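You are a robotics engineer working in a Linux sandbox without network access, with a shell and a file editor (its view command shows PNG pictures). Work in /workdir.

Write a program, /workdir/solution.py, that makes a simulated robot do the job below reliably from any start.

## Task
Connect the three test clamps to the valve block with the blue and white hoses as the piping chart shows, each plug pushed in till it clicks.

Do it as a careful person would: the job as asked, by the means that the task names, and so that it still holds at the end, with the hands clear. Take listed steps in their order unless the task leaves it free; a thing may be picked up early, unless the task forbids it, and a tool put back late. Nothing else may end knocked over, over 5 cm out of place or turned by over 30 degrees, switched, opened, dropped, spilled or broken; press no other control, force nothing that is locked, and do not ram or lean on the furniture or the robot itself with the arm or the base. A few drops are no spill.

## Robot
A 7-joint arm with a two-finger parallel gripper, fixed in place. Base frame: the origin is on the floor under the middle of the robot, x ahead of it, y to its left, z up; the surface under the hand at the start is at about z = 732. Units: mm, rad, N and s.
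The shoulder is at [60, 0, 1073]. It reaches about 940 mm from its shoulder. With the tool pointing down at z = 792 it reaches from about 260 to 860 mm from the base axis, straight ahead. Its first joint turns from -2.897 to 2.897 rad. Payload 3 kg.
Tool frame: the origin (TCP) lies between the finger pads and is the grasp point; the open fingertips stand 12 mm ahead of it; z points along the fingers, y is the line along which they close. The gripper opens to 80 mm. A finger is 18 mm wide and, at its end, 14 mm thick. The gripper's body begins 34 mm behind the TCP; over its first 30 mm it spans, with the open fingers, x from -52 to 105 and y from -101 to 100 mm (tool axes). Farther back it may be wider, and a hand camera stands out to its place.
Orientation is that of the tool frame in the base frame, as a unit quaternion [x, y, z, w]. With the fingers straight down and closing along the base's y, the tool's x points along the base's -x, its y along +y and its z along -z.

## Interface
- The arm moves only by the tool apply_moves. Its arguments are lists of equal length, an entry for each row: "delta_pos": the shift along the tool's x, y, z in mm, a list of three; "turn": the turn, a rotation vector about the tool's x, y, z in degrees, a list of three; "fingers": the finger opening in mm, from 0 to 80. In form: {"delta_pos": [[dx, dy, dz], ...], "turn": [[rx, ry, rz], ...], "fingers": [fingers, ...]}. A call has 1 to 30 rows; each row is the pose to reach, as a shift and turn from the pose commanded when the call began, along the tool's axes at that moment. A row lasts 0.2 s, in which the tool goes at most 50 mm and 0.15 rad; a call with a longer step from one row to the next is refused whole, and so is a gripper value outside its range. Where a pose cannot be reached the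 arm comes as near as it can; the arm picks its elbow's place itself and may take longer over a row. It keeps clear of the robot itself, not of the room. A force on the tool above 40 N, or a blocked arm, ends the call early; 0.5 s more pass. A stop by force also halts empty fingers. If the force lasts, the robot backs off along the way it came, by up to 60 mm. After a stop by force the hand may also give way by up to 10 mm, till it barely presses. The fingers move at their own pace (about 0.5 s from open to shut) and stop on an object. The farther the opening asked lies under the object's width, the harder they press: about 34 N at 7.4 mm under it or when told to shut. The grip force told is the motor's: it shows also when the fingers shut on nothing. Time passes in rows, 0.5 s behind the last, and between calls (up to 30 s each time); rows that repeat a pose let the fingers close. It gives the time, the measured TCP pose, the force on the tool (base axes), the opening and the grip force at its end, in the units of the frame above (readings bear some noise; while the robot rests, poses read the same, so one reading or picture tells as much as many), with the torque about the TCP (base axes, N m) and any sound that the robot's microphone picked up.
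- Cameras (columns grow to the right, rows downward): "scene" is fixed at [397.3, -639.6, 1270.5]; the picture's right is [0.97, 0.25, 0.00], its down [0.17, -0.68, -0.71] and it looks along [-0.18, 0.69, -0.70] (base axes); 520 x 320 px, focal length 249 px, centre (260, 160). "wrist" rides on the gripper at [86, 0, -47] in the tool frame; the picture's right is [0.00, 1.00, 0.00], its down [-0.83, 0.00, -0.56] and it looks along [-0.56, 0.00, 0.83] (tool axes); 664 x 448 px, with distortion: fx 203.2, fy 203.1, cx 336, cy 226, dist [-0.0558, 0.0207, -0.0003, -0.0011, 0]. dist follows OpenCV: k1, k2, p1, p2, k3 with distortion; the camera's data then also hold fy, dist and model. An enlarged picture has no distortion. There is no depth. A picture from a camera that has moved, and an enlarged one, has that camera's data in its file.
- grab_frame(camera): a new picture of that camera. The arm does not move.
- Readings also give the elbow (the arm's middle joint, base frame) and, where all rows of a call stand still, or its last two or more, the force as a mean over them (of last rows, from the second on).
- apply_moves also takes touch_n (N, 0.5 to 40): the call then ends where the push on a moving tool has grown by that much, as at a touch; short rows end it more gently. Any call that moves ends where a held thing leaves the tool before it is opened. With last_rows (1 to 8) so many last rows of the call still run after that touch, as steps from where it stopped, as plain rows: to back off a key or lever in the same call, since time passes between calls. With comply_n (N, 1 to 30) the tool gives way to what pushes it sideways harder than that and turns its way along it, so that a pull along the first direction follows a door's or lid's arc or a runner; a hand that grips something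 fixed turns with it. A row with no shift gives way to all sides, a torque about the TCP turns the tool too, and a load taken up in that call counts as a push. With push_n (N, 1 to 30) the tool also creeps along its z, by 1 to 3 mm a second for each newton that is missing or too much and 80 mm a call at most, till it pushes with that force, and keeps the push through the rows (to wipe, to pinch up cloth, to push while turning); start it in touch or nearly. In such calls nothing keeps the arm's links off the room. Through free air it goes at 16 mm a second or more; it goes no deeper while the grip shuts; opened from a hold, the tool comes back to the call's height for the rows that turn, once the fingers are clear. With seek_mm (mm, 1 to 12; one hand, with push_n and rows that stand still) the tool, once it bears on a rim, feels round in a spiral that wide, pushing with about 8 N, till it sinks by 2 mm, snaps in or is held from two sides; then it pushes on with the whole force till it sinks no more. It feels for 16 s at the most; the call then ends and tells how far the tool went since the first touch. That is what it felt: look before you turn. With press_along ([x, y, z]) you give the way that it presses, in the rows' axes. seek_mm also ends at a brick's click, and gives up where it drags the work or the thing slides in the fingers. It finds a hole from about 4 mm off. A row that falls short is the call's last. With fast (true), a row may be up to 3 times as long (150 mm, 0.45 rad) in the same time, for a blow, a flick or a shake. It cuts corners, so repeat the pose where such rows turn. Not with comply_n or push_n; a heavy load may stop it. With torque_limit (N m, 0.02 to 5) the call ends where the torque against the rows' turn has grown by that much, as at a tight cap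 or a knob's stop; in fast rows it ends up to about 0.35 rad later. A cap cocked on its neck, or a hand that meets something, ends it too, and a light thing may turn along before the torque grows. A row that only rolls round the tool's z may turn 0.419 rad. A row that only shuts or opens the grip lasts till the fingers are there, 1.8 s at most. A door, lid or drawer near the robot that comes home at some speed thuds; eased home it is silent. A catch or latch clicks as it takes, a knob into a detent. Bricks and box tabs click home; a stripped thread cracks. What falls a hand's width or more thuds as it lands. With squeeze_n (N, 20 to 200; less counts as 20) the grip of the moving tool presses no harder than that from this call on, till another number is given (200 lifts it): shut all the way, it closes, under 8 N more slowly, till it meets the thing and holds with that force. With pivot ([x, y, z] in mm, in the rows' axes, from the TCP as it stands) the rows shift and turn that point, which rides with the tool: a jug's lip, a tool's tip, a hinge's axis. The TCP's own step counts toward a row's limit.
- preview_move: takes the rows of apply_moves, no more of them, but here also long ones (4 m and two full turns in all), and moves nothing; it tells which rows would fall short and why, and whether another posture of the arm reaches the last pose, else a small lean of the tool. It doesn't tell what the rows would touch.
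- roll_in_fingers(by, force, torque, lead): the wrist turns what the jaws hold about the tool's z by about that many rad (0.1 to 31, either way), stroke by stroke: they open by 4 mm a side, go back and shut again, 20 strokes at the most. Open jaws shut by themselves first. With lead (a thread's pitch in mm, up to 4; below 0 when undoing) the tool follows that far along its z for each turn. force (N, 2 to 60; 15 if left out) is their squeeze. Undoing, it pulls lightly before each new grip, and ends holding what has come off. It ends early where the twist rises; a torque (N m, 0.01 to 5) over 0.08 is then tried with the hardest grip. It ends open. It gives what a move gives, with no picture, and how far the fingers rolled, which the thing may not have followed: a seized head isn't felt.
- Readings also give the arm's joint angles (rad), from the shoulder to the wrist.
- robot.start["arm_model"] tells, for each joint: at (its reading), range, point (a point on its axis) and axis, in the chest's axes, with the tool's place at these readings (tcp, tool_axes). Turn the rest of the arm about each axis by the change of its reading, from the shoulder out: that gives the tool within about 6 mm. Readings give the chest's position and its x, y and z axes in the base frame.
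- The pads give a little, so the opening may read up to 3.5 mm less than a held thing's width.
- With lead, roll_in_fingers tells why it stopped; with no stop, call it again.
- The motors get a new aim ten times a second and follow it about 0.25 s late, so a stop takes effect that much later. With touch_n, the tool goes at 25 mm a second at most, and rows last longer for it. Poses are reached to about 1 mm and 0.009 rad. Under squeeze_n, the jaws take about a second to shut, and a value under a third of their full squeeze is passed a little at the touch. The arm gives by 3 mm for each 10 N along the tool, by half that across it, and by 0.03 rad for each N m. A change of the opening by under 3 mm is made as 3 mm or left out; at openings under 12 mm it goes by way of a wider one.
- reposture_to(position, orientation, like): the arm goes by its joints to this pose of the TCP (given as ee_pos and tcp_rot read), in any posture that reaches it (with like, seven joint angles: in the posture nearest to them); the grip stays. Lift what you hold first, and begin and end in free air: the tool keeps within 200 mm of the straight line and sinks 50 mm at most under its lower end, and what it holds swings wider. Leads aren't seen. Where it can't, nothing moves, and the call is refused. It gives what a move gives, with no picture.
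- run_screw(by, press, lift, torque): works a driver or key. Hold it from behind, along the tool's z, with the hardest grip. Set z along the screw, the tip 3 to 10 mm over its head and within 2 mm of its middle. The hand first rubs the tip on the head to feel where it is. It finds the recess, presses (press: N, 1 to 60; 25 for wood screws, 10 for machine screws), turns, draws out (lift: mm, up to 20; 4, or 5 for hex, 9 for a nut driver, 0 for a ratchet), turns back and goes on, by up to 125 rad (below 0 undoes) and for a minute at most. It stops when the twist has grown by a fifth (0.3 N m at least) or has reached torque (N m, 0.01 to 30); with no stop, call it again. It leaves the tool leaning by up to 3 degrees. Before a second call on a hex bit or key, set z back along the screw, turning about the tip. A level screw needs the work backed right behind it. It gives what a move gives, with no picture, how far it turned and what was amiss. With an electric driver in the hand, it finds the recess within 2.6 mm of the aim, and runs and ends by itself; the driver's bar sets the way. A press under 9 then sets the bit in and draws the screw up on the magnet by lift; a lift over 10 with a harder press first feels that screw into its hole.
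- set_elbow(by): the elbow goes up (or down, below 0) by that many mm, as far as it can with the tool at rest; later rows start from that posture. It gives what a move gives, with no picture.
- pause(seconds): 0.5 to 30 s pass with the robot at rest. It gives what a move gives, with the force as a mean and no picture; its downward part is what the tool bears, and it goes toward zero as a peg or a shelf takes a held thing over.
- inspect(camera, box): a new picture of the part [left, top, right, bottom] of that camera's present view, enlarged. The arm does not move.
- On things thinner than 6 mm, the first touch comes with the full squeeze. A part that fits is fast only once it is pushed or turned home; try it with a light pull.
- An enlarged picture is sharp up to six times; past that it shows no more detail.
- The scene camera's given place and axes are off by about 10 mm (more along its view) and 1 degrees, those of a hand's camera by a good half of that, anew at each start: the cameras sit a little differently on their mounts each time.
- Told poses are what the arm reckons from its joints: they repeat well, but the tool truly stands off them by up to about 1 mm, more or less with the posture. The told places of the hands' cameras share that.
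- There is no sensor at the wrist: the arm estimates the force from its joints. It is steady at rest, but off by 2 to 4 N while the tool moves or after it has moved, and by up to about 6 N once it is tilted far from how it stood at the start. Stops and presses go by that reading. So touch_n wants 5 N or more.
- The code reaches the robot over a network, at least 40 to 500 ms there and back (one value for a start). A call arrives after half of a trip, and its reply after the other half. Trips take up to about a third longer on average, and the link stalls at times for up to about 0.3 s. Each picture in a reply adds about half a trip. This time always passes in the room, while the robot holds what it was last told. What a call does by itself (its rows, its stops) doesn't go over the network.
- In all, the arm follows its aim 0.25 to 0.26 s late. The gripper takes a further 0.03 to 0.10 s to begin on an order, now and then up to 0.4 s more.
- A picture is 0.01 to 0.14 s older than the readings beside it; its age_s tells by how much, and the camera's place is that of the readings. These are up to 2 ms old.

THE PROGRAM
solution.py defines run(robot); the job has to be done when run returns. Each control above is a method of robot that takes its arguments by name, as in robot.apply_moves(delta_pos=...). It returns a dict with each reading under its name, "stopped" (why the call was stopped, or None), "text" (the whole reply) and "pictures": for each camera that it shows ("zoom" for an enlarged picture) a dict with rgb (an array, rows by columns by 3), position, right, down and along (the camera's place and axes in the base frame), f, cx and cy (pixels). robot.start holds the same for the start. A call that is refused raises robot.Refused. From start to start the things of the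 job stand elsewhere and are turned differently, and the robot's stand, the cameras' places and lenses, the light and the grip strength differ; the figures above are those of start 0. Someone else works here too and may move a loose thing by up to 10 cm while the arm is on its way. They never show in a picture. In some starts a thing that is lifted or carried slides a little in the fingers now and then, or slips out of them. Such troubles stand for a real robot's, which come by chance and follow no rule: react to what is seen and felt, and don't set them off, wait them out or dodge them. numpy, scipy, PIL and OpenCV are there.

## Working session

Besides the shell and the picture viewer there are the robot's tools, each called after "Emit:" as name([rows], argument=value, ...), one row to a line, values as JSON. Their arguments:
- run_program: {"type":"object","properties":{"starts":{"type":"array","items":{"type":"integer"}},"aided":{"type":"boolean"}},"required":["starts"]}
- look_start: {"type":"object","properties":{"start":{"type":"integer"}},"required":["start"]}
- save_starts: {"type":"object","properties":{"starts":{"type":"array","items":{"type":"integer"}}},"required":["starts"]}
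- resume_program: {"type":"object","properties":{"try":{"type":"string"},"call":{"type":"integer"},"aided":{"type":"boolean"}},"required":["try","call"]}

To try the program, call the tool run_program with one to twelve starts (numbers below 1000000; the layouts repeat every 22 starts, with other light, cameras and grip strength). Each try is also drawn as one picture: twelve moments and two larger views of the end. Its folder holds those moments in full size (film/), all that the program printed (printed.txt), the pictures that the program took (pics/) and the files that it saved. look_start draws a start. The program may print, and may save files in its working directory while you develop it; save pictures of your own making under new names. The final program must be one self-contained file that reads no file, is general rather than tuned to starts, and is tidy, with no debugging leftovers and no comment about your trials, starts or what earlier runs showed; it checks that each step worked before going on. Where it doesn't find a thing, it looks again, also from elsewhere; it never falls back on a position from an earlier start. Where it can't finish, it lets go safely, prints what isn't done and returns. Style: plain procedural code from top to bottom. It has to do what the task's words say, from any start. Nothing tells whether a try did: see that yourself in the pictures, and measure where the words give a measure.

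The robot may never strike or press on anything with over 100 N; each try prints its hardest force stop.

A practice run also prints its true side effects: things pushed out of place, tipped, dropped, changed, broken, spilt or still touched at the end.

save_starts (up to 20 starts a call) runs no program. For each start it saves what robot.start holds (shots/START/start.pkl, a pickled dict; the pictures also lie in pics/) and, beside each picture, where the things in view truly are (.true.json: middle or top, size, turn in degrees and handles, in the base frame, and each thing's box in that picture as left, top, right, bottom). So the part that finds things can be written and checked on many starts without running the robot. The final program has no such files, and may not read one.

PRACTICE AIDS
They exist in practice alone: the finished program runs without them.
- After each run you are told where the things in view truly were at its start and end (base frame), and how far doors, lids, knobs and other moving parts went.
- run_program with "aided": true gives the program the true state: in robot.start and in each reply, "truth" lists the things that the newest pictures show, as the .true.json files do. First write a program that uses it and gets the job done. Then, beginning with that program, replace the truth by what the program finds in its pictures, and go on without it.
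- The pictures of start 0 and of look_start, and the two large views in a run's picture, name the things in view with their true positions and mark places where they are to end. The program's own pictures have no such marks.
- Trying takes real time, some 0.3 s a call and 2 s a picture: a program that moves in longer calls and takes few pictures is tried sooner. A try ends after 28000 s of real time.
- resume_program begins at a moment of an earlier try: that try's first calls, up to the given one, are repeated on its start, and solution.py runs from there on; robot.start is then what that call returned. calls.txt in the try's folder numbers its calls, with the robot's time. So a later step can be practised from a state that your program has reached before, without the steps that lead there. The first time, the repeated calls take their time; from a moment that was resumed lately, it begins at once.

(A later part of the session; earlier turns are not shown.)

```bash
cd /workdir; sed -n 420,860p solution.py
```

```text
                  thing=ramp(np.abs(warmth), 0.07, 0.22))
    return SimpleNamespace(origin=places[0, 0], scale=scale, places=places, shown=shown, flat=flat,
                           **{name: (layer * shown).astype(np.float32) for name, layer in layers.items()})


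def value_at(maps, layer, points):
    cells = (np.asarray(points)[..., :2] - maps.origin[:2]) * maps.scale
    return ndimage.map_coordinates(getattr(maps, layer), np.moveaxis(cells, -1, 0), order=1)


def plug_scores(maps, tips, yaws):
    """How well a plug with its tip at each place, pointing each way, explains a map; also how blue its collar is."""
    def mean(layer, back, side):
        back, side = (v.ravel()[:, None] for v in np.meshgrid(back, side))
        spots = tips[:, None] - back * heading(yaws)[:, None] + side * heading(yaws + 90)[:, None]
        return value_at(maps, layer, spots).mean(1)

    nose, body = np.linspace(1, NOSE - 2, 6), np.linspace(NOSE + 2, BARREL - 1, 8)
    score = mean("brass", nose, (-2.2, 0, 2.2)) - 0.5 * mean("brass", nose, (-4.6, 4.6))
    score += 0.4 * (mean("brass", (0.8,), (-1.5, 0, 1.5)) - mean("brass", (-0.8, -2), (-1.5, 0, 1.5)))
    score += mean("thing", body, (-5, -2, 2, 5)) - mean("brass", body, (-3, 0, 3))
    score -= 0.6 * mean("thing", body, (-10.5, 10.5))
    collar, hose = BARREL + np.array([1.5, 3.5]), COLLAR + np.array([2, 5, 8])
    blue, white = ((mean(colour, collar, (-4, 0, 4)) + mean(colour, hose, (-1, 1))) / 2 for colour in ("blue", "white"))
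    return score + np.maximum(blue, white), blue


def fit_plug(maps, tip, yaw, stages):
    """Shifts and turns a plug on ever finer grids till it fits a map best."""
    for reach, swing in stages:
        x, y, a = (v.ravel() for v in np.meshgrid(*[np.linspace(-1, 1, 7)] * 3))
        tips, yaws = tip + reach * np.c_[x, y, 0 * x], yaw + swing * a
        scores, blueness = plug_scores(maps, tips, yaws)
        best = scores.argmax()
        tip, yaw = tips[best], yaws[best]
    colour = "blue" if blueness[best] > 0.35 else "white"
    return SimpleNamespace(tip=tip, yaw=wrap(yaw), score=scores[best], colour=colour)


def plugs_in(maps):
    found, yaws = [], np.arange(0, 360, 6.0)
    for centre, area, points in blobs(maps.brass > 0.25, maps.places, maps.scale):
        if 6 < area < 600:
            for spot in points[::max(1, len(points) // 6)] if area > 130 else [centre]:
                tips = spot + (NOSE / 2 - 0.5) * heading(yaws)
                best = plug_scores(maps, tips, yaws)[0].argmax()
                found.append(fit_plug(maps, tips[best], yaws[best], ((3, 9), (1, 3))))
    plugs = []
    for plug in sorted(found, key=lambda p: -p.score):
        if plug.score > 1.6 and all(np.linalg.norm(plug.tip - other.tip) > 11 for other in plugs):
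            plugs.append(plug)
    return plugs


def back_from_tip(plug, distance):
    return plug.tip - np.multiply.outer(distance, heading(plug.yaw))


def trace_hose(maps, plug, plugs):
    """Follows a hose from a plug by a beam search: its middle line, and the plug at its other end or None."""
    others = [other for other in plugs if other is not plug and other.colour == plug.colour]
    lines, yaws, scores = back_from_tip(plug, COLLAR)[None, None], np.array([plug.yaw + 180]), np.zeros(1)
    turns, step = np.array([0, -5, 5, -11, 11, -18, 18, -27, 27.0]), 5.0
    best = -np.inf, lines[0], None
    for count in range(1, int(HOSE_LENGTH / step) + 6):
        parents = np.repeat(np.arange(len(lines)), len(turns))
        turned = np.tile(turns, len(lines))
        yaws = yaws[parents] + turned * (2.5 if count < 5 else 1)    # a hose may be kinked just behind its plug
        spots, aside = lines[parents, -1] + step * heading(yaws), 5.5 * heading(yaws + 90)
        sides = value_at(maps, plug.colour, spots + aside) + value_at(maps, plug.colour, spots - aside)
        gain = value_at(maps, plug.colour, spots) - 0.25 * sides - 0.25 - (turned / 32) ** 2
        again = np.linalg.norm(lines[parents, :-6] - spots[:, None], axis=2).min(1, initial=99) < 3
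        scores = scores[parents] + gain - again
        order = np.argsort(-scores)
        cells = np.round(np.c_[spots[:, :2] / 2.5, yaws / 12][order])
        kept = order[np.sort(np.unique(cells, axis=0, return_index=True)[1])[:120]]
        lines, yaws, scores = np.concatenate([lines[parents[kept]], spots[kept, None]], 1), yaws[kept], scores[kept]
        if scores[0] > best[0]:
            best = scores[0], lines[0], None
        for other in others if count * step > HOSE_LENGTH - 80 else []:
            gaps = np.linalg.norm(lines[:, -1] - back_from_tip(other, COLLAR + 2), axis=1)
            arrived = (gaps < 6) & (np.abs(wrap(yaws - other.yaw)) < 120)
            if arrived.any() and scores[arrived].max() + 8 > best[0]:
                best = scores[arrived].max() + 8, lines[arrived][0], other
    return best[1:]


def first_cover(maps, plug):
    """How far from a plug's tip another hose first lies across it or its hose; infinite where none does."""
    own = np.r_[back_from_tip(plug, np.arange(0, COLLAR, 5.0)), plug.line]
    own = ndimage.zoom(own, (3, 1), order=1)
    first = np.inf
    for other in maps.plugs:
        if other is not plug and other is not plug.mate and other.mate is not plug:
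            gaps = np.linalg.norm(own[:, None] - ndimage.zoom(other.line, (3, 1), order=1), axis=2).min(1)
            stretches, count = ndimage.label(gaps < 4)
            for (k,) in ndimage.minimum_position(gaps, stretches, range(1, count + 1)) if count else []:
                if gaps[k] < 2.5 and (value_at(maps, "blue", own[k:k + 1])[0] > 0.4) == (other.colour == "blue"):
                    first = min(first, k * 5 / 3)
    return first


# ---------------------------------------------------------------- the plug in the fingers

def from_tool(points):
    return now.position + points @ now.axes.T


def brass_in(view):
    rgb = cv2.GaussianBlur(view.rgb.astype(np.float32), (0, 0), 1.0)
    return np.log((rgb[..., 0] + 8) / (rgb[..., 2] + 8)) - world.table_warmth


def tip_in(view, guess):
    """The held plug's tip in the tool's axes, from the outline of its brass nose, and how clear that outline is."""
    brass = ramp(brass_in(view), 0.1, 0.9)
    backs = 2.5, 3.5, 4.5, 5.5, 8.5, 9.5, 10.5, 11.5    # the groove in the nose is left out
    outline = [((-back, side * NOSE_RADIUS), (0, side)) for back in backs for side in (-1, 1)]
    outline += [((0, side), (1, 0)) for side in np.linspace(-1.8, 1.8, 8)]
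    edge, normal = np.moveaxis(np.array(outline) @ PLUG_AXES[:2], 1, 0)

    def contrast(tips, gap):
        pixels = [project(view, from_tool(tips[:, None] + edge + way * gap * normal)) - 0.5 for way in (-1, 1)]
        inner, outer = (ndimage.map_coordinates(brass, [p[..., 1], p[..., 0]], order=1) for p in pixels)
        return (inner - outer).mean(1)

    tip = guess
    for reach, counts, gap in (((16, 4, 0), (33, 9, 1), 1.2), ((1.5, 1, 12), (11, 9, 13), 0.5),
                               ((0.4, 0.3, 2), (9, 7, 17), 0.3)):
        tips = tip + corners(*[np.linspace(-r, r, n) for r, n in zip(reach, counts)]) @ PLUG_AXES
        tip = tips[contrast(tips, gap).argmax()]
    return tip, contrast(tip[None], 0.8)[0]


def lean_in(view, tip):
    """By how many degrees the held plug leans towards the camera: leaning away, its hexagon hides more of the nose.

    Gives None where glare hides the end of the nose."""
    backs = np.arange(8, 19, 0.1)
    pixels = project(view, from_tool(tip + corners(-backs, np.linspace(-2, 2, 5), (0,)) @ PLUG_AXES)) - 0.5
    if (ndimage.map_coordinates(view.rgb[..., 2], pixels.T[::-1], order=1) > 235).mean() > 0.12:
        return None
    brass = ndimage.map_coordinates(ramp(brass_in(view), 0.0, 0.7), pixels.T[::-1], order=1).reshape(-1, 5).mean(1)
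    return np.degrees((backs[np.cumsum(brass - 0.5).argmax()] - NOSE_SHOWN) / PLUG_RADIUS)


# ---------------------------------------------------------------- the arm and what it must keep clear of

def learn_arm(start):
    model, chest = start["arm_model"], np.array(start["chest position"])
    axes = unit(model["axis"])
    world.arm = SimpleNamespace(
        at=np.array(model["at"]), low=np.array(model["range"])[:, 0], high=np.array(model["range"])[:, 1],
        points=np.array(model["point"]) + chest, axes=axes, cross=np.array([np.cross(np.eye(3), a) for a in axes]),
        tcp=np.array(model["tcp"]) + chest, tool=Rotation.from_matrix(np.array(model["tool_axes"]).T).as_matrix())


def forward(joints):
    """For many postures: the tool's place and axes, and each joint's place and axis."""
    arm = world.arm
    turn, shift = np.tile(np.eye(3), (len(joints), 1, 1)), np.zeros((len(joints), 3))
    points, axes = [], []
    for j in range(7):
        points.append(turn @ arm.points[j] + shift)
        axes.append(turn @ arm.axes[j])
        angle = (joints[:, j] - arm.at[j])[:, None, None]
        turn = turn @ (np.eye(3) + np.sin(angle) * arm.cross[j] + (1 - np.cos(angle)) * (arm.cross[j] @ arm.cross[j]))
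        shift = points[-1] - turn @ arm.points[j]
    return turn @ arm.tcp + shift, turn @ arm.tool, np.stack(points, 1), np.stack(axes, 1)


def track(joints, position, axes, rounds):
    """Follows tool poses by the least joint motion, as the robot does. Also gives the miss, in radians or 300 mm."""
    for _ in range(rounds):
        tcp, tool, points, joint_axes = forward(joints)
        miss = np.c_[(position - tcp) / 300, Rotation.from_matrix(axes @ tool.swapaxes(1, 2)).as_rotvec()]
        slope = np.concatenate([np.cross(joint_axes, tcp[:, None] - points) / 300, joint_axes], 2)
        change = (slope @ np.linalg.solve(slope.swapaxes(1, 2) @ slope + 1e-3 * np.eye(6), miss[..., None]))[..., 0]
        change *= np.minimum(1, 0.4 / np.abs(change).max(1, keepdims=True).clip(1e-9))
        joints = np.clip(joints + change, world.arm.low, world.arm.high)
    return joints, np.linalg.norm(miss, axis=1)


def stretch(poses):
    """How far the wrist is from the shoulder."""
    return np.linalg.norm(poses[..., :3] - 207 * axes_of(poses)[..., 2] - world.arm.points[1], axis=-1)


def hand_points(opening):
    """Points on the outside of the hand, in the tool's axes."""
    across = np.linspace(-101, 101, 15)
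    return np.vstack([
        corners((-20, 0, 20), across, (-35,)), corners((-30, 30), across, (-60, -100)),
        corners((-52, -38), (-16, 0, 16), (-47, -65, -82)),
        [(x, y, z) for x, z in ((97, -51), (111, -71), (78, -66), (55, -80)) for y in (-13, 0, 13)],
        corners((-9, 9), np.outer((-1, 1), opening / 2 + np.array([0, 14])).ravel(), (12, -6)),
        corners((-10, 10), (-opening / 2 - 24, opening / 2 + 24), (-28,))])


def plate_boxes():
    boxes = [((-165, -187, 0), (112, 187, 10)), ((39, -154, 0), (100, 154, 40)), ((87, -140, 0), (101, 140, 53))]
    boxes += [((-156, y - 44, 0), (-45, y + 44, 51)) for y in (-CLAMP_PITCH, 0, CLAMP_PITCH)]
    boxes += [(port * (1, 1, 0) - (9, 9, 0), port + (9, 9, 33 * (name in world.plugged)))
              for name, port in PORTS.items()]
    return np.array(boxes, float)


def room_at(points):
    """How far points are from the test plate and from the chart."""
    boxes, local = plate_boxes().astype(np.float32), seen_from(world.plate, points).astype(np.float32)
    room = np.full(local.shape[:-1], np.inf, np.float32)
    for low, high in boxes:
        beyond = np.maximum(low - local, local - high)
        room = np.minimum(room, np.linalg.norm(np.maximum(beyond, 0), axis=-1) + np.minimum(beyond.max(-1), 0))
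    x, y, z = np.moveaxis(seen_from(world.chart, points), -1, 0)
    over_face, top = z * np.cos(CHART_SLOPE) - x * np.sin(CHART_SLOPE), on_chart(CHART_SIZE[0], 0.0)
    return np.minimum(room, np.max([over_face, np.abs(y) - CHART_SIZE[1] / 2, z - top[2], x - top[0] - 60], 0) - 5)


def hand_room(poses, opening):
    """For many poses: how far the hand and the wrist's lower end stay from the test plate and the chart."""
    poses = np.asarray(poses, float)
    axes = axes_of(poses).swapaxes(1, 2)
    hand = poses[:, None, :3] + hand_points(opening) @ axes
    wrist = poses[:, None, :3] + corners((0,), (0,), (-135, -165, -195, -225)) @ axes
    return np.minimum(room_at(hand).min(1), room_at(wrist).min(1) - 50)


def arm_room(joints):
    points = forward(joints)[2]
    links = points[:, None, 4] + np.linspace(0, 1, 6)[:, None] * (points[:, 3] - points[:, 4])[:, None]
    return np.minimum(room_at(links), links[..., 2] - world.plate[2]).min(1) - 105


def rehearse(ways, joints):
    """Plays ways through on the arm model: the postures along each, and its worst miss."""
    rows = [steps_along(way, 45.0, 9.0) for way in ways]
    length = max(len(r) for r in rows)
    rows = np.array([np.r_[r, np.repeat(r[-1:], length - len(r), 0)] for r in rows])
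    axes, postures, worst = axes_of(rows), [np.broadcast_to(joints, (len(ways), 7))], 0
    for k in range(length):
        posture, miss = track(postures[-1], rows[:, k, :3], axes[:, k], 3)
        postures.append(posture)
        worst = np.maximum(worst, miss)
    return rows, np.stack(postures, 1), worst


# ---------------------------------------------------------------- choosing ways

def swings(start, *places, end):
    """Ways from a pose by some places to another: turning round either side, with yaw and pitch early or late."""
    path = np.array([start[:3], *places, end[:3]])
    marks = np.cumsum(np.r_[0, np.linalg.norm(np.diff(path, axis=0), axis=1) + 1])
    shares = np.union1d(marks / marks[-1], np.linspace(0, 1, 7))
    track_of_tcp = [np.interp(shares, marks / marks[-1], column) for column in path.T]
    short = wrap(end[3] - start[3])
    return [list(np.column_stack(track_of_tcp + [start[3] + np.interp(shares, turning, (0, swing)),
                                                 np.interp(shares, tilting, (start[4], end[4])),
                                                 start[5] * (1 - shares)]))
            for swing in (short, short - np.copysign(360, short)) if abs(swing) < 330
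            for turning in ((0, 1), (0, 1 / 2), (1 / 3, 1))
            for tilting in ((0, 1), (0, 1 / 3), (1 / 3, 2 / 3), (2 / 3, 1))]


def best_way(ways, opening, extra=0.0):
    """The way that the arm follows most easily and clear of everything, or None."""
    if not ways:
        return None
    rows, postures, miss = rehearse([[now.pose, *way] for way in ways], now.joints)
    margin = np.minimum(postures - world.arm.low, world.arm.high - postures).min(2)
    steps = np.abs(np.diff(postures, axis=1)).max(2)
    costs = extra + steps.sum(1) + 20 * ramp(steps.max(1), 0.4, 1.0)
    costs += 8 * ramp(margin[:, -1], 0.3, 0) + 4 * ramp(margin.min(1), 0.2, 0)
    costs += 10 * ramp(np.abs(postures[..., 2]).max(1), 0.8, 1.6)
    for k in np.argsort(costs):
        if miss[k] > 0.025 or postures[k, :, 3].min() < min(0.55, now.joints[3] - 0.05):
            continue
        room = hand_room(rows[k], opening)
        if room[2:].min() > min(2.0, room[0] - 1) and room[-1] > 2 and arm_room(postures[k]).min() > 0:
            return ways[k]
    return None


def over(place, height):
    return np.r_[place[:2], world.plate[2] + height]


def in_reach(place):
    """A place to pass through, drawn in towards the robot where the arm would be stretched."""
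    limit = np.interp(place[2] - world.plate[2], (150, 280, 450, 600), (800, 740, 670, 560))
    return np.r_[place[:2] * min(1.0, limit / np.linalg.norm(place[:2])), place[2]]


def ways_to(pose, height=270.0):
    """Ways that rise, swing over at a height above the table and sink to a pose."""
    start, end = (np.r_[p[:2], max(p[2], world.plate[2] + min(height, 110.0)), p[3:]] for p in (now.pose, pose))
    tops = [p[:3] if p[2] > world.plate[2] + height - 5 else in_reach(over(p, height)) for p in (start, end)]
    return [way + [pose] for way in swings(start, *tops, end=end)]


def way_up(height):
    """A way to a height that the arm can follow, outwards and tipped back as far as its wrist needs that; or None."""
    outward, choices = heading(azimuth(now.pose)), corners((0, 40, 80, 120), (0, 15, 30, 45), (0,))
    ways = [[np.r_[in_reach(over(now.pose[:3] + out * outward, height + tip)), now.pose[3], now.pose[4] - tip, 0]]
            for out, tip, _ in choices]
    return best_way(ways, now.opening, choices @ (0.05, 0.5, 0))


def look_down_from(x, y, height):
    """Brings the camera over a spot of the plate's frame, or as near to that as the arm reaches, with the elbow up."""
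    spot = placed(world.plate, (x, y, height))
    back = max(0.0, np.linalg.norm(spot[:2]) - 600)
    pose = viewing_pose(spot - back * heading(azimuth(spot)), world.plate[3] + 180, 22 - back / 8)
    way = best_way(ways_to(pose), now.opening)
    if way:
        go(*way, rest=1)
    elif now.pose[2] < world.plate[2] + 380 and (lift := way_up(400.0)):
        rise(380.0, *lift)    # going by its joints, the hand may dip into the hoses
    if not way or not now.reply["stopped"] and abs(now.joints[2]) > 0.45:
        upright = np.r_[np.radians(azimuth(pose)), 0.3, 0, 1.5, 0, 1.5, np.radians(azimuth(pose) - world.plate[3])]
        note(now.robot.reposture_to(position=pose[:3].tolist(),
                                    orientation=Rotation.from_matrix(axes_of(pose)).as_quat().tolist(),
                                    like=track(upright[None], pose[:3], axes_of(pose), 12)[0][0].tolist()))
        count_from_here()
    if now.reply["stopped"]:
        raise Trouble("the hand was held up on its way")


def shrug(height):
    """A way that tips the hand till the camera hangs down, lifts it so a hose slides off, and rights it; or None."""
    ways, costs = [], []
    for pitch, lift, ahead in corners((-90, -80, -70), (0, 20, 40), (0, 50)):
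        tipped = np.r_[now.pose[:3] + lift * UP - ahead * heading(now.pose[3]), now.pose[3], pitch, 0]
        top = over(tipped, max(height, tipped[2] - world.plate[2]) + 60)
        ways.append([tipped, np.r_[top, tipped[3:]], np.r_[top, now.pose[3], -30, 0]])
        costs.append(pitch / 2 + lift / 8 + ahead / 12)
    return best_way(ways, now.opening, np.array(costs))


def rise(height, *way):
    """Lifts the hand out from among the hoses. Where one catches on it, slackens it and slips out from under it."""
    way, tried = [now.pose, *way], []
    for _ in range(9):
        if way[-1][2] < world.plate[2] + height:
            way.append(np.r_[over(way[-1], height), way[-1][3:]])
        if go(*way, step=10.0, turn=4.0, touch_n=11):
            return
        if not now.reply["stopped"]:    # the arm could not follow
            if way := way_up(height):
                continue
            return
        taut = np.r_[note(now.robot.pause(seconds=0.5))["force"], now.reply["ft_torque"]]
        go(shifted(now.pose, 15 * unit(taut[:3])), rest=2)
        pull, twist = np.split(taut - np.r_[now.force, now.reply["ft_torque"]], 2)
        lever = 1000 * np.cross(pull, twist) / (pull @ pull)
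        lever = (lever - pull * lever[2] / min(pull[2], -1.0)) * (1, 1, 0)
        back, side = heading(now.pose[3]), heading(now.pose[3] + 90)
        if np.linalg.norm(pull) < 2.5:
            way = [now.pose]
        elif pull[2] > -0.4 * np.linalg.norm(pull):
            way = [shifted(now.pose, 25 * unit(pull) + 15 * UP)]
        elif abs(lever @ side) > max(70, lever @ back):
            way = [shifted(now.pose, -70 * unit(lever) + 10 * UP)]
        elif "ahead" not in tried and (lever @ back > 50 or now.pose[4] > -5):
            way, tried = [shifted(now.pose, -70 * back + 15 * UP)], ["ahead"]
        elif tried == ["ahead"] and (way := shrug(height)):
            tried.append("shrug")
        else:
            way = [np.r_[now.pose[:3] + 15 * back, now.pose[3], 5, 0],
                   np.r_[now.pose[:3] + 45 * back + 20 * UP, now.pose[3], 15, 0]]
            tried = []
    raise Trouble("the hand is caught in a hose")


def grip_pose(plug, skew=0.0):
    return np.r_[back_from_tip(plug, GRIP_BACK + abs(skew) / 20) + GRIP_ABOVE * UP, plug.yaw + skew, TILT, 0.0]


def before(pose, height):
    """The pose from which the camera sees the plug that a grip pose would take."""
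    return shifted(pose, height * UP - 20 * heading(pose[3]))


def plugging_pose(port, yaw, depth, rock=0.0):
    """The pose in which the held plug stands upright, or rocked by some degrees, with its tip at a depth in a port."""
    pose = np.array([0, 0, 0, yaw, TILT - 90.0 - now.lean + rock, 0])
    pose[:3] = placed(world.plate, PORTS[port]) - depth * UP - axes_of(pose) @ now.tip
    return pose


def failures_at(place):
    return sum(np.linalg.norm((place - spot)[:2]) < 15 for spot in world.shunned)


def approach_mark(port, yaw):
    """The place under which failures at a port with the hand at about a yaw are counted."""
    return placed(world.plate, PORTS[port]) + 40 * heading(yaw)


def roomy_yaws(port):
    """Yaws at which the hand has room at a port, with its camera clear of finished hoses; each with a cost."""
    sides = np.arange(160.0, 346.0, 5.0)
    poses = np.array([plugging_pose(port, world.plate[3] + side, NOSE + 1) for side in sides])
    room = hand_room(poses, OPEN)
    hoses = [np.linspace(PORTS[a], PORTS[b], 12) for a, b, _ in world.lines if {a, b} <= world.plugged]
    camera = seen_from(world.plate, poses[:, :3] + 110 * heading(poses[:, 3]))
    gaps = KDTree(np.vstack(hoses + [np.full((1, 3), 1e3)])[:, :2]).query(camera[:, :2])[0]
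    costs = 8 * ramp(room, 8, 2) + 15 * ramp(gaps, 50, 15) + 2 * ramp(gaps, 80, 50) + np.abs(sides - 255) / 30
    costs += 2 * ramp(hand_room(poses - (0, 0, 0, 0, 6, 0), OPEN), 3, -2)
    costs += [3 * failures_at(approach_mark(port, yaw)) for yaw in poses[:, 3]]
    chosen = []
    for k in np.argsort(costs):
        if room[k] > 2 and all(abs(sides[k] - sides[other]) > 12 for other in chosen):
            chosen.append(k)
    return [(world.plate[3] + sides[k], costs[k]) for k in chosen]


def tethered_ways(anchor, end):
    """Ways for a held plug whose hose hangs from a port, with a cost for how far each winds the hose round the hand."""
    port = placed(world.plate, PORTS[anchor])
    outs = [(pose[:3] - port) * (1, 1, 0) for pose in (now.pose, end)]
    first, last = (port + min(170, np.linalg.norm(out)) * unit(out) for out in outs)
    ways, costs = [], []
    for places in ([first, last], *([first, port + 75 * heading(world.plate[3] + side), last] for side in (0, 180))):
        for way in swings(now.pose, *(over(place, 250.0) for place in places), end=end):
            rows = steps_along([now.pose, *way], 20.0, 20.0)
            winding = np.unwrap(wrap(azimuth(port - rows[:, :3]) - rows[:, 3] - 180), period=360)
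            ways.append(way)
            costs.append(20 * ramp(np.abs(winding).max(), 95, 260) + 4 * ramp(abs(winding[-1]), 100, 160))
    return ways, np.array(costs)


# ---------------------------------------------------------------- looking round

def begin(robot):
    now.robot, now.opening, now.heard, now.popped, now.tip, now.lean = robot, OPEN, "", False, None, 0.0
    note(robot.start)
    now.pose = pose_of(now.position, now.axes)
    lens = camera_of(robot.start["pictures"]["wrist"])
    lens.told_place, lens.told_axes = (lens.told_place - now.position) @ now.axes, now.axes.T @ lens.told_axes
    world.lens, world.mount, world.maps = lens, np.zeros(6), {}
```

```bash
cd /workdir; sed -n 860,1200p solution.py
```

```text
    world.lens, world.mount, world.maps = lens, np.zeros(6), {}
    world.lines = []         # (valve port, clamp port, colour) as the chart shows them
    world.plugged = set()    # ports whose plug has clicked in
    world.shunned = []       # places of attempts on the present hose, so that the next one is made elsewhere
    world.loose = []         # plugs of hoses that are not yet taken up
    world.laid = {}          # by anchor port: about where the free plug of its hose was laid down
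    learn_arm(robot.start)


def view_from(place, yaw, pitch):
    return viewing_pose(placed(world.plate, place), world.plate[3] + yaw, pitch)


def find_plate():
    """Finds the test plate roughly by its labels and then exactly by its ports, seen from several sides."""
    for side in (25.0, 0.0, 50.0, -25.0, 75.0, -50.0):
        go(viewing_pose(440 * heading(side) + 1200 * UP, side + 180, 22), rest=1)
        world.plate = frame_from_labels(take_picture(), TABLE_GUESS, CLAMP_LABEL, CLAMP_PITCH)
        if world.plate is None:
            continue
        sightings = []
        for stand in (((30, 0, 360), 180, 50), ((-20, -90, 330), 260, 15),
                      ((-120, 0, 330), 180, 8), ((-20, 90, 330), 100, 15)):
            go(view_from(*stand), rest=2)
            view = take_picture(placed(world.plate, corners((-90, 90), (-160, 160), (55,))))
            found = ports_in(view, 22)
            if len(found) > 3:
                sightings.append((view, found))
                misfit = adjust(sightings)
        if len(sightings) > 2 and misfit < 1.0:
            return
    raise Trouble("the test plate was not found")


def read_chart():
    behind_plate = np.r_[corners((120,), (-300, 300), (0,)), corners((400,), (-330, 330), (270,))]
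    for stand in (((-20, 0, 380), 180, -25), ((0, 80, 420), 180, -15), ((0, -80, 420), 180, -15)):
        go(view_from(*stand), rest=2)
        view = take_picture(placed(world.plate, behind_plate))
        world.chart = frame_from_labels(view, world.plate[2], on_chart(*CHART_LABEL), CHART_PITCH)
        lines = None if world.chart is None else lines_on_chart(view)
        if lines:
            return lines
    raise Trouble("the chart could not be read")


def survey(side, attempt):
    """Maps the table on one side of the plate (1 is left) and finds the plugs on it with their hoses."""
    x, y = ((30, 270), (90, 330), (-30, 200))[attempt % 3]
    look_down_from(x, side * y, 480)
    view = take_picture(placed(world.plate, corners((-220, 340), (side * 50, side * 660), (0,))))
    redness, warmth = (np.log((view.rgb[..., 0] + 6.0) / (view.rgb[..., k] + 6.0)) for k in (1, 2))
    table = (warmth > 0.2) & (warmth < 0.9)
    world.table_redness, world.table_warmth = np.median(redness[table]), np.median(warmth[table])
    maps = world.maps[side] = colour_maps(view, placed(world.plate, (60, side * 350, PLUG_RADIUS)), (820, 820), 1.0)
    plugs = [plug for plug in plugs_in(maps) if room_at(back_from_tip(plug, HEXAGON) + 20 * UP) > 15]
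    for plug in plugs:
        plug.line, plug.mate = trace_hose(maps, plug, plugs)
    maps.side, maps.plugs = side, [plug for plug in plugs if len(plug.line) > 12]
    for plug in maps.plugs:
        plug.covered = first_cover(maps, plug)
    return maps


def side_of(place):
    return 1 if seen_from(world.plate, place)[1] > 0 else -1


# ---------------------------------------------------------------- taking a plug

def clutter(maps, poses, opening, plug=None):
    """For many poses: the share of the fingertips with something under it, plus 1 where the hand meets another plug."""
    poses = np.asarray(poses, float)
    across = np.outer((-1, 1), opening / 2 + np.array([-3, 2, 8, 14])).ravel()
    tips = np.r_[corners((-9, -4, 2, 9), across, (12,)), corners((-9,), across, (4,))]
    hand = poses[:, None, :3] + np.r_[tips, hand_points(opening)] @ axes_of(poses).swapaxes(1, 2)
    others = [back_from_tip(other, np.arange(5.0, COLLAR, 5.0)) for other in maps.plugs if other is not plug]
    gaps = KDTree(np.vstack(others + [np.zeros((1, 3))])).query(hand)[0].min(1)
    return value_at(maps, "thing", hand[:, :len(tips)]).mean(1) + ramp(gaps, 15, 9)


def choose_grip(maps, plugs):
    """The plug that is easiest to take, how askew to take it, and the way to just before it; or None."""
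    rated = []
    for plug in plugs:
        for skew in (0, -14, 14, -28, 28):
            pose, opening = grip_pose(plug, skew), OPEN + abs(skew) / 2.5
            room = hand_room([pose, shifted(pose, 25 * UP)], opening).min()
            crowd = clutter(maps, [pose], opening, plug)[0]
            if room > 5 and crowd < 0.5 and failures_at(plug.tip) < 2:
                doubts = (plug.mate is None) + ramp(room, 15, 5) + 3 * ramp(plug.covered, 600, 0) + abs(skew) / 15
                doubts += 2 * failures_at(plug.tip) - 4 * on_plate(plug.line).any()
                rated.append((10 * crowd + doubts - plug.score / 2, plug, skew))
    for _, plug, skew in sorted(rated, key=lambda entry: entry[0])[:6]:
        pose = grip_pose(plug, skew)
        way = best_way([way + [pose] for way in ways_to(before(pose, 55.0))], OPEN)
        if way:
            return plug, skew, way[:-1]
    return None


def look_closely(plug):
    """The plug as a picture from near by shows it, or None if it is not there."""
    middle = back_from_tip(plug, 28.0)
    maps = colour_maps(take_picture(middle + corners((-55, 55), (-55, 55), (0,))), middle, (130, 130), 3.0)
    alike = [p for p in plugs_in(maps) if p.colour == plug.colour and abs(wrap(p.yaw - plug.yaw)) < 40]
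    gaps = [np.linalg.norm(back_from_tip(p, 28.0) - middle) for p in alike]
    if min(gaps, default=99) > 25:
        return None
    found = alike[np.argmin(gaps)]
    return fit_plug(maps, found.tip, found.yaw, ((0.6, 2.0), (0.2, 0.7)))


def expect_plug(high):
    """Notes where the tip of a plug should be that is gripped so many mm too high."""
    now.seat, now.lean = -GRIP_ABOVE - 0.8 * high, 0.0
    now.tip = np.array([GRIP_BACK, 0, now.seat]) @ PLUG_AXES


def take_plug(plug, skew, way):
    """Takes a plug by its barrel. The hand may push its hose and so move it, hence the repeated looks."""
    now.opening = OPEN + abs(skew) / 2.5
    world.shunned.append(plug.tip)
    if not go(*way, rest=1):
        raise Trouble("the hand met something on its way to a plug")
    for _ in range(3):
        seen, plug = plug, look_closely(plug)
        if plug is None or hand_room([grip_pose(plug, skew)], now.opening)[0] < 0:
            raise Trouble("the plug is not where it was seen")
        pose = grip_pose(plug, skew)
        if np.linalg.norm(pose[:3] - grip_pose(seen, skew)[:3]) < 5 and abs(wrap(plug.yaw - seen.yaw)) < 10:
            break
        go(before(pose, 35.0), rest=1)
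    go(shifted(pose, 20 * UP))
    settle()
    go(pose, step=7.0, touch_n=12)
    if now.position[2] > pose[2] + 9:
        raise Trouble("the fingers met something beside the plug")
    slide = (grip_pose(look_closely(plug) or plug, skew)[:3] - now.position) @ heading(plug.yaw)
    if 2 < abs(slide) < 15:
        go(shifted(now.pose, slide * heading(plug.yaw)), step=5.0, rest=1)
    set_fingers(0.0)
    if now.width < 12:
        raise Trouble("the fingers did not close on a plug")
    high = now.position[2] - pose[2]
    expect_plug(high)
    if not go(shifted(now.pose, 55 * UP), step=20.0):
        raise Trouble("the plug slipped out")
    if high > 4.5 or now.width > 18.5 or not plug_sits_well(False):
        raise Trouble("the plug was taken badly")


def plug_sits_well(upright, trust=0.23):
    """Measures where the held plug's tip is and how the plug leans; tells whether it can be plugged in like that."""
    view = take_picture(from_tool(now.tip + corners((-22, 18), (-24, 24), (-22, 18))))
    tip, clearness = tip_in(view, now.tip)
    lean = lean_in(view, tip)
    lean = 0.0 if lean is None else lean + (0 if upright else 6)
    out, aside, nearer = PLUG_AXES @ tip
    if clearness < 0.4 or not -7 < out - GRIP_BACK < (9 if upright else 5) or not -18 < lean < (16 if upright else 11):
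        return False
    # The camera judges distance only roughly, so that is weighed against how the plug was taken and how it leans.
    doubtful = np.clip(nearer - now.seat, -9, 5)
    nearer = nearer - doubtful + trust * (doubtful + np.clip(lean, -7, 7)) if upright else now.seat
    now.tip = np.array([out, aside, nearer]) @ PLUG_AXES
    now.lean = np.sign(lean) * max(abs(lean) - 2, 0)
    return True


def clear_spot(near, anchor):
    """A grip pose near a place, where a plug would lie on bare table with room for the hand, in its hose's reach."""
    maps = world.maps[side_of(near) if anchor is None else world.side]
    maps.taken = np.maximum(maps.thing, ~maps.shown)
    maps.busy = cv2.blur(maps.taken, (70, 70))
    grid = corners(np.arange(-130, 191, 10), maps.side * np.arange(260, 521, 10), (PLUG_RADIUS + GRIP_ABOVE,))
    spots = placed(world.plate, grid)
    out = spots if anchor is None else spots - placed(world.plate, PORTS[anchor])
    poses = np.column_stack([spots, azimuth(out), np.tile((TILT, 0), (len(spots), 1))])
    along, across, _ = corners(np.arange(-20, 46, 5), np.arange(-12, 13, 4), (0,)).T[..., None]
    beds = spots[:, None] + along * heading(poses[:, 3])[:, None] + across * heading(poses[:, 3] + 90)[:, None]
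    costs = 15 * value_at(maps, "taken", beds).mean(1) + 6 * value_at(maps, "busy", spots)
    costs += 8 * clutter(maps, poses, OPEN)
    costs += np.linalg.norm(spots - near, axis=1) / 500 + 3 * ramp(hand_room(poses, OPEN), 30, 5)
    costs += 2 * np.array([failures_at(spot + GRIP_BACK * heading(yaw)) for spot, yaw in zip(spots, poses[:, 3])])
    costs += 3 * ramp(np.linalg.norm(spots[:, :2], axis=1), 760, 880)
    if anchor is None:
        costs += 3 * ramp(room_at(spots - 200 * heading(poses[:, 3])), 70, 0) + 3 * ramp(grid[:, 0], 30, -60)
    else:
        costs += 8 * ramp(np.abs(np.linalg.norm(out[:, :2], axis=1) - 280), 35, 80)
    return poses[costs.argmin()]


def laying_out(pose, yaw):
    """Poses that lower a hanging hose to the table along a yaw, so that it lies open, and end just over a pose."""
    return [np.r_[in_reach(pose[:3] + height * UP - back * heading(yaw)), pose[3:]]
            for back, height in ((170, 360), (150, 220), (0, 20))]


def pinch_pose(place, yaw):
    """The pose that pinches something from above, with the fingers pointing outwards where the arm is stretched."""
    lean = 25 * ramp(stretch(np.r_[place, yaw, 0, 0]), 750, 800) * np.cos(np.radians(yaw - azimuth(place)))
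    return np.r_[place, yaw, max(lean, -15.0), 0]


def move_aside(maps, plugs, anchor, high):
    """Pinches a hose whose plugs cannot be taken as they lie, and sets it down where there is room, if it can."""
    poses, costs, plug_yaws = [], [], []
    skews, backwards = np.array([0, -20, 20, -40, 40] * 2), np.repeat((0, 1), 5)
    for plug in plugs:
        line = np.r_[back_from_tip(plug, np.array([27.0, 32.0, 37.0])), plug.line]
        for k in [1, *range(6, len(line) - 4 if anchor is None else 7, 3)]:
            if failures_at(line[k]) > 1:
                continue
            place, along = over(line[k], 16.0 if k == 1 else 13.0), azimuth(line[k - 1] - line[k + 1])
            pinches = [pinch_pose(place, yaw) for yaw in along + skews + 180 * backwards]
            costs += list(6 * clutter(maps, pinches, WIDE, plug) + (k > 1) + k / 20 + np.abs(skews) / 30
                          + 3 * failures_at(line[k]) + 2 * backwards * (anchor is not None))
            poses, plug_yaws = poses + pinches, plug_yaws + [along] * len(pinches)
    if not poses:
        return False
    costs += 20 * ramp(hand_room(poses, WIDE), 5, 2) + 20 * ramp(stretch(np.array(poses)), 775, 810)
    spot = clear_spot(placed(world.plate, (40, maps.side * 350, 0)), anchor)
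    for k in np.argsort(costs)[:10]:
        pinch, lift = poses[k], (70 if anchor is None else 35) * UP
        goal = np.r_[spot[:2], pinch[2] + 4, pinch[3] + wrap(spot[3] - plug_yaws[k]), pinch[4:]]
        carry = [shifted(pinch, lift), shifted(goal, lift), shifted(goal, 20 * UP)]
        if high:
            carry = [np.r_[in_reach(over(pinch, 360.0)), pinch[3:]], *laying_out(goal, spot[3])]
        way = best_way([way + [pinch, *carry] for way in ways_to(shifted(pinch, 25 * UP))], WIDE)
        if way:
            break
    else:
        return False
    world.shunned.append(pinch[:3])
    now.opening = WIDE
    if not go(*way[:-len(carry) - 1], rest=1):
        raise Trouble("the hand met something on its way to a hose")
    if not go(pinch, step=7.0, touch_n=7) or now.position[2] < world.plate[2] + 13.5:
        go(np.r_[now.pose[:2], now.position[2] + 1.5, now.pose[3:]])
    set_fingers(0.0)
    if now.width < 2:
        raise Trouble("the fingers did not close on a hose")
    if not go(*carry, step=25.0, rest=1, **({} if anchor is None else {"touch_n": 16})):
        if anchor is None or room_at(over(now.position, 20.0)) < 40:
            raise Trouble("the hose could not be moved aside")
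        goal = np.r_[now.pose[:2] + 15 * unit(pinch[:2] - now.pose[:2]), goal[2], now.pose[3:]]
    go(goal, step=7.0, touch_n=7)
    world.laid = {anchor: goal[:3] + GRIP_BACK * heading(spot[3])}
    set_fingers(COLLAR + 10)    # so wide that the plug cannot jam crosswise
    rise(265.0)
    return True


def grip_in_port(port, depth):
    """Grips the plug that stands in a port with its tip at about a depth."""
    expect_plug(0.0)
    now.opening = OPEN
    stubs = [placed(world.plate, PORTS[other] + height * UP)
             for other in world.plugged - {port} for height in (40, 50, 60, 70)]
    stubs, ways, costs = KDTree(stubs + [np.zeros(3)]), [], []
    for yaw, cost in roomy_yaws(port):
        pose = plugging_pose(port, yaw, depth)
        swept = pose[:3] + (hand_points(OPEN) - corners((0,), (0,), np.arange(0, 70, 10))[:, None]) @ axes_of(pose).T
        found = [way + [pose] for way in ways_to(shifted(pose, -75 * axes_of(pose)[:, 2]))]
        ways, costs = ways + found, costs + [cost + 15 * ramp(stubs.query(swept)[0].min(), 20, 5)] * len(found)
    way, now.tip = best_way(ways, OPEN, np.array(costs)), None
    if not way:
        raise Trouble("there is no way to the plug in port " + port)
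    world.shunned.append(approach_mark(port, way[-1][3]))
    reached = go(*way[:-1], rest=1) and settle() and any(go(way[-1], step=10.0, touch_n=14) for _ in range(3))
    if not (reached and set_fingers(0.0) and 12 < now.width < 18.5):
        raise Trouble("the plug in port " + port + " could not be gripped")
    now.heard = ""


def draw_out(port, depth):
    """Draws the plug that stands at about a depth out of its port."""
    grip_in_port(port, depth)
    lifted = go(shifted(now.pose, 30 * UP), step=3.0) and now.width > 12
    now.popped = not ("pop" in now.heard or lifted and depth < NOSE)
    if now.popped:
        raise Trouble("the plug did not come out of port " + port)
    expect_plug(0.0)
    world.plugged.discard(port)


def unplug(port):
    """Takes a plug out of its port again, so that its hose can be laid out anew."""
    draw_out(port, NOSE)
    if not go(np.r_[in_reach(over(now.pose, 400.0)), now.pose[3:]], step=10.0, touch_n=15):
        raise Trouble("the hose from port " + port + " could not be lifted out")
    if not plug_sits_well(True):
        raise Trouble("the plug does not sit well in the fingers")


def paired(plug):
    return plug.mate is not None and plug.mate.mate is plug


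def free_end(maps, colour, anchor):
    """The free plug of the hose that hangs from the anchor port, in a list, or nothing where that is in doubt."""
    def doubt(plug):
        lay_there = any(np.linalg.norm(plug.tip - old.tip) < 25 and abs(wrap(plug.yaw - old.yaw)) < 35
                        for old in world.loose)
        return 2 * lay_there + 1.5 * paired(plug) + min(np.linalg.norm((plug.tip - world.laid[anchor])[:2]) / 100, 1.2)

    port = placed(world.plate, PORTS[anchor])
    plugs = [plug for plug in maps.plugs
             if plug.colour == colour and np.linalg.norm(plug.tip - port) < HOSE_LENGTH + COLLAR]
    if anchor not in world.laid:    # the plug has come out of its port and fallen where it may
        hanging = [line for line in lines_left() if line[2] == colour and not world.plugged.isdisjoint(line[:2])]
        plugs = [plug for plug in plugs if not paired(plug)]
        return plugs if len(plugs) == len(hanging) == 1 and on_plate(plugs[0].line).any() else []
    plugs.sort(key=doubt)
    doubts = [doubt(plug) for plug in plugs] + [9, 9]
    return plugs[:1] if doubts[0] < min(2, doubts[1] - 0.6) else []


def take_free_end(colour, anchor):
    """Takes the free plug of the hose that hangs from the anchor port; tells whether it could be taken."""
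    for attempt in range(4):
        maps = survey(world.side, attempt)
        plugs = free_end(maps, colour, anchor)
        if plugs:
            world.loose, world.laid = [plug for plug in maps.plugs if plug is not plugs[0]], {anchor: plugs[0].tip}
            grip = choose_grip(maps, plugs)
            if grip:
                take_plug(*grip)
                return True
        if not (plugs and attempt < 3 and move_aside(maps, plugs, anchor, False)) and attempt > 0:
            break
    world.loose = [plug for plug in maps.plugs if not plugs or plug is not plugs[0]]
    return False


def take_loose_hose(colour):
    """Takes up a hose by a plug, looked for on the line's own side first and if possible from under no other hose."""
    for attempt in range(4):
        for side in (world.side, -world.side):
            maps = survey(side, attempt)
            plugs = [plug for plug in maps.plugs if plug.colour == colour and (plug.covered > 140 or attempt > 1)]
```

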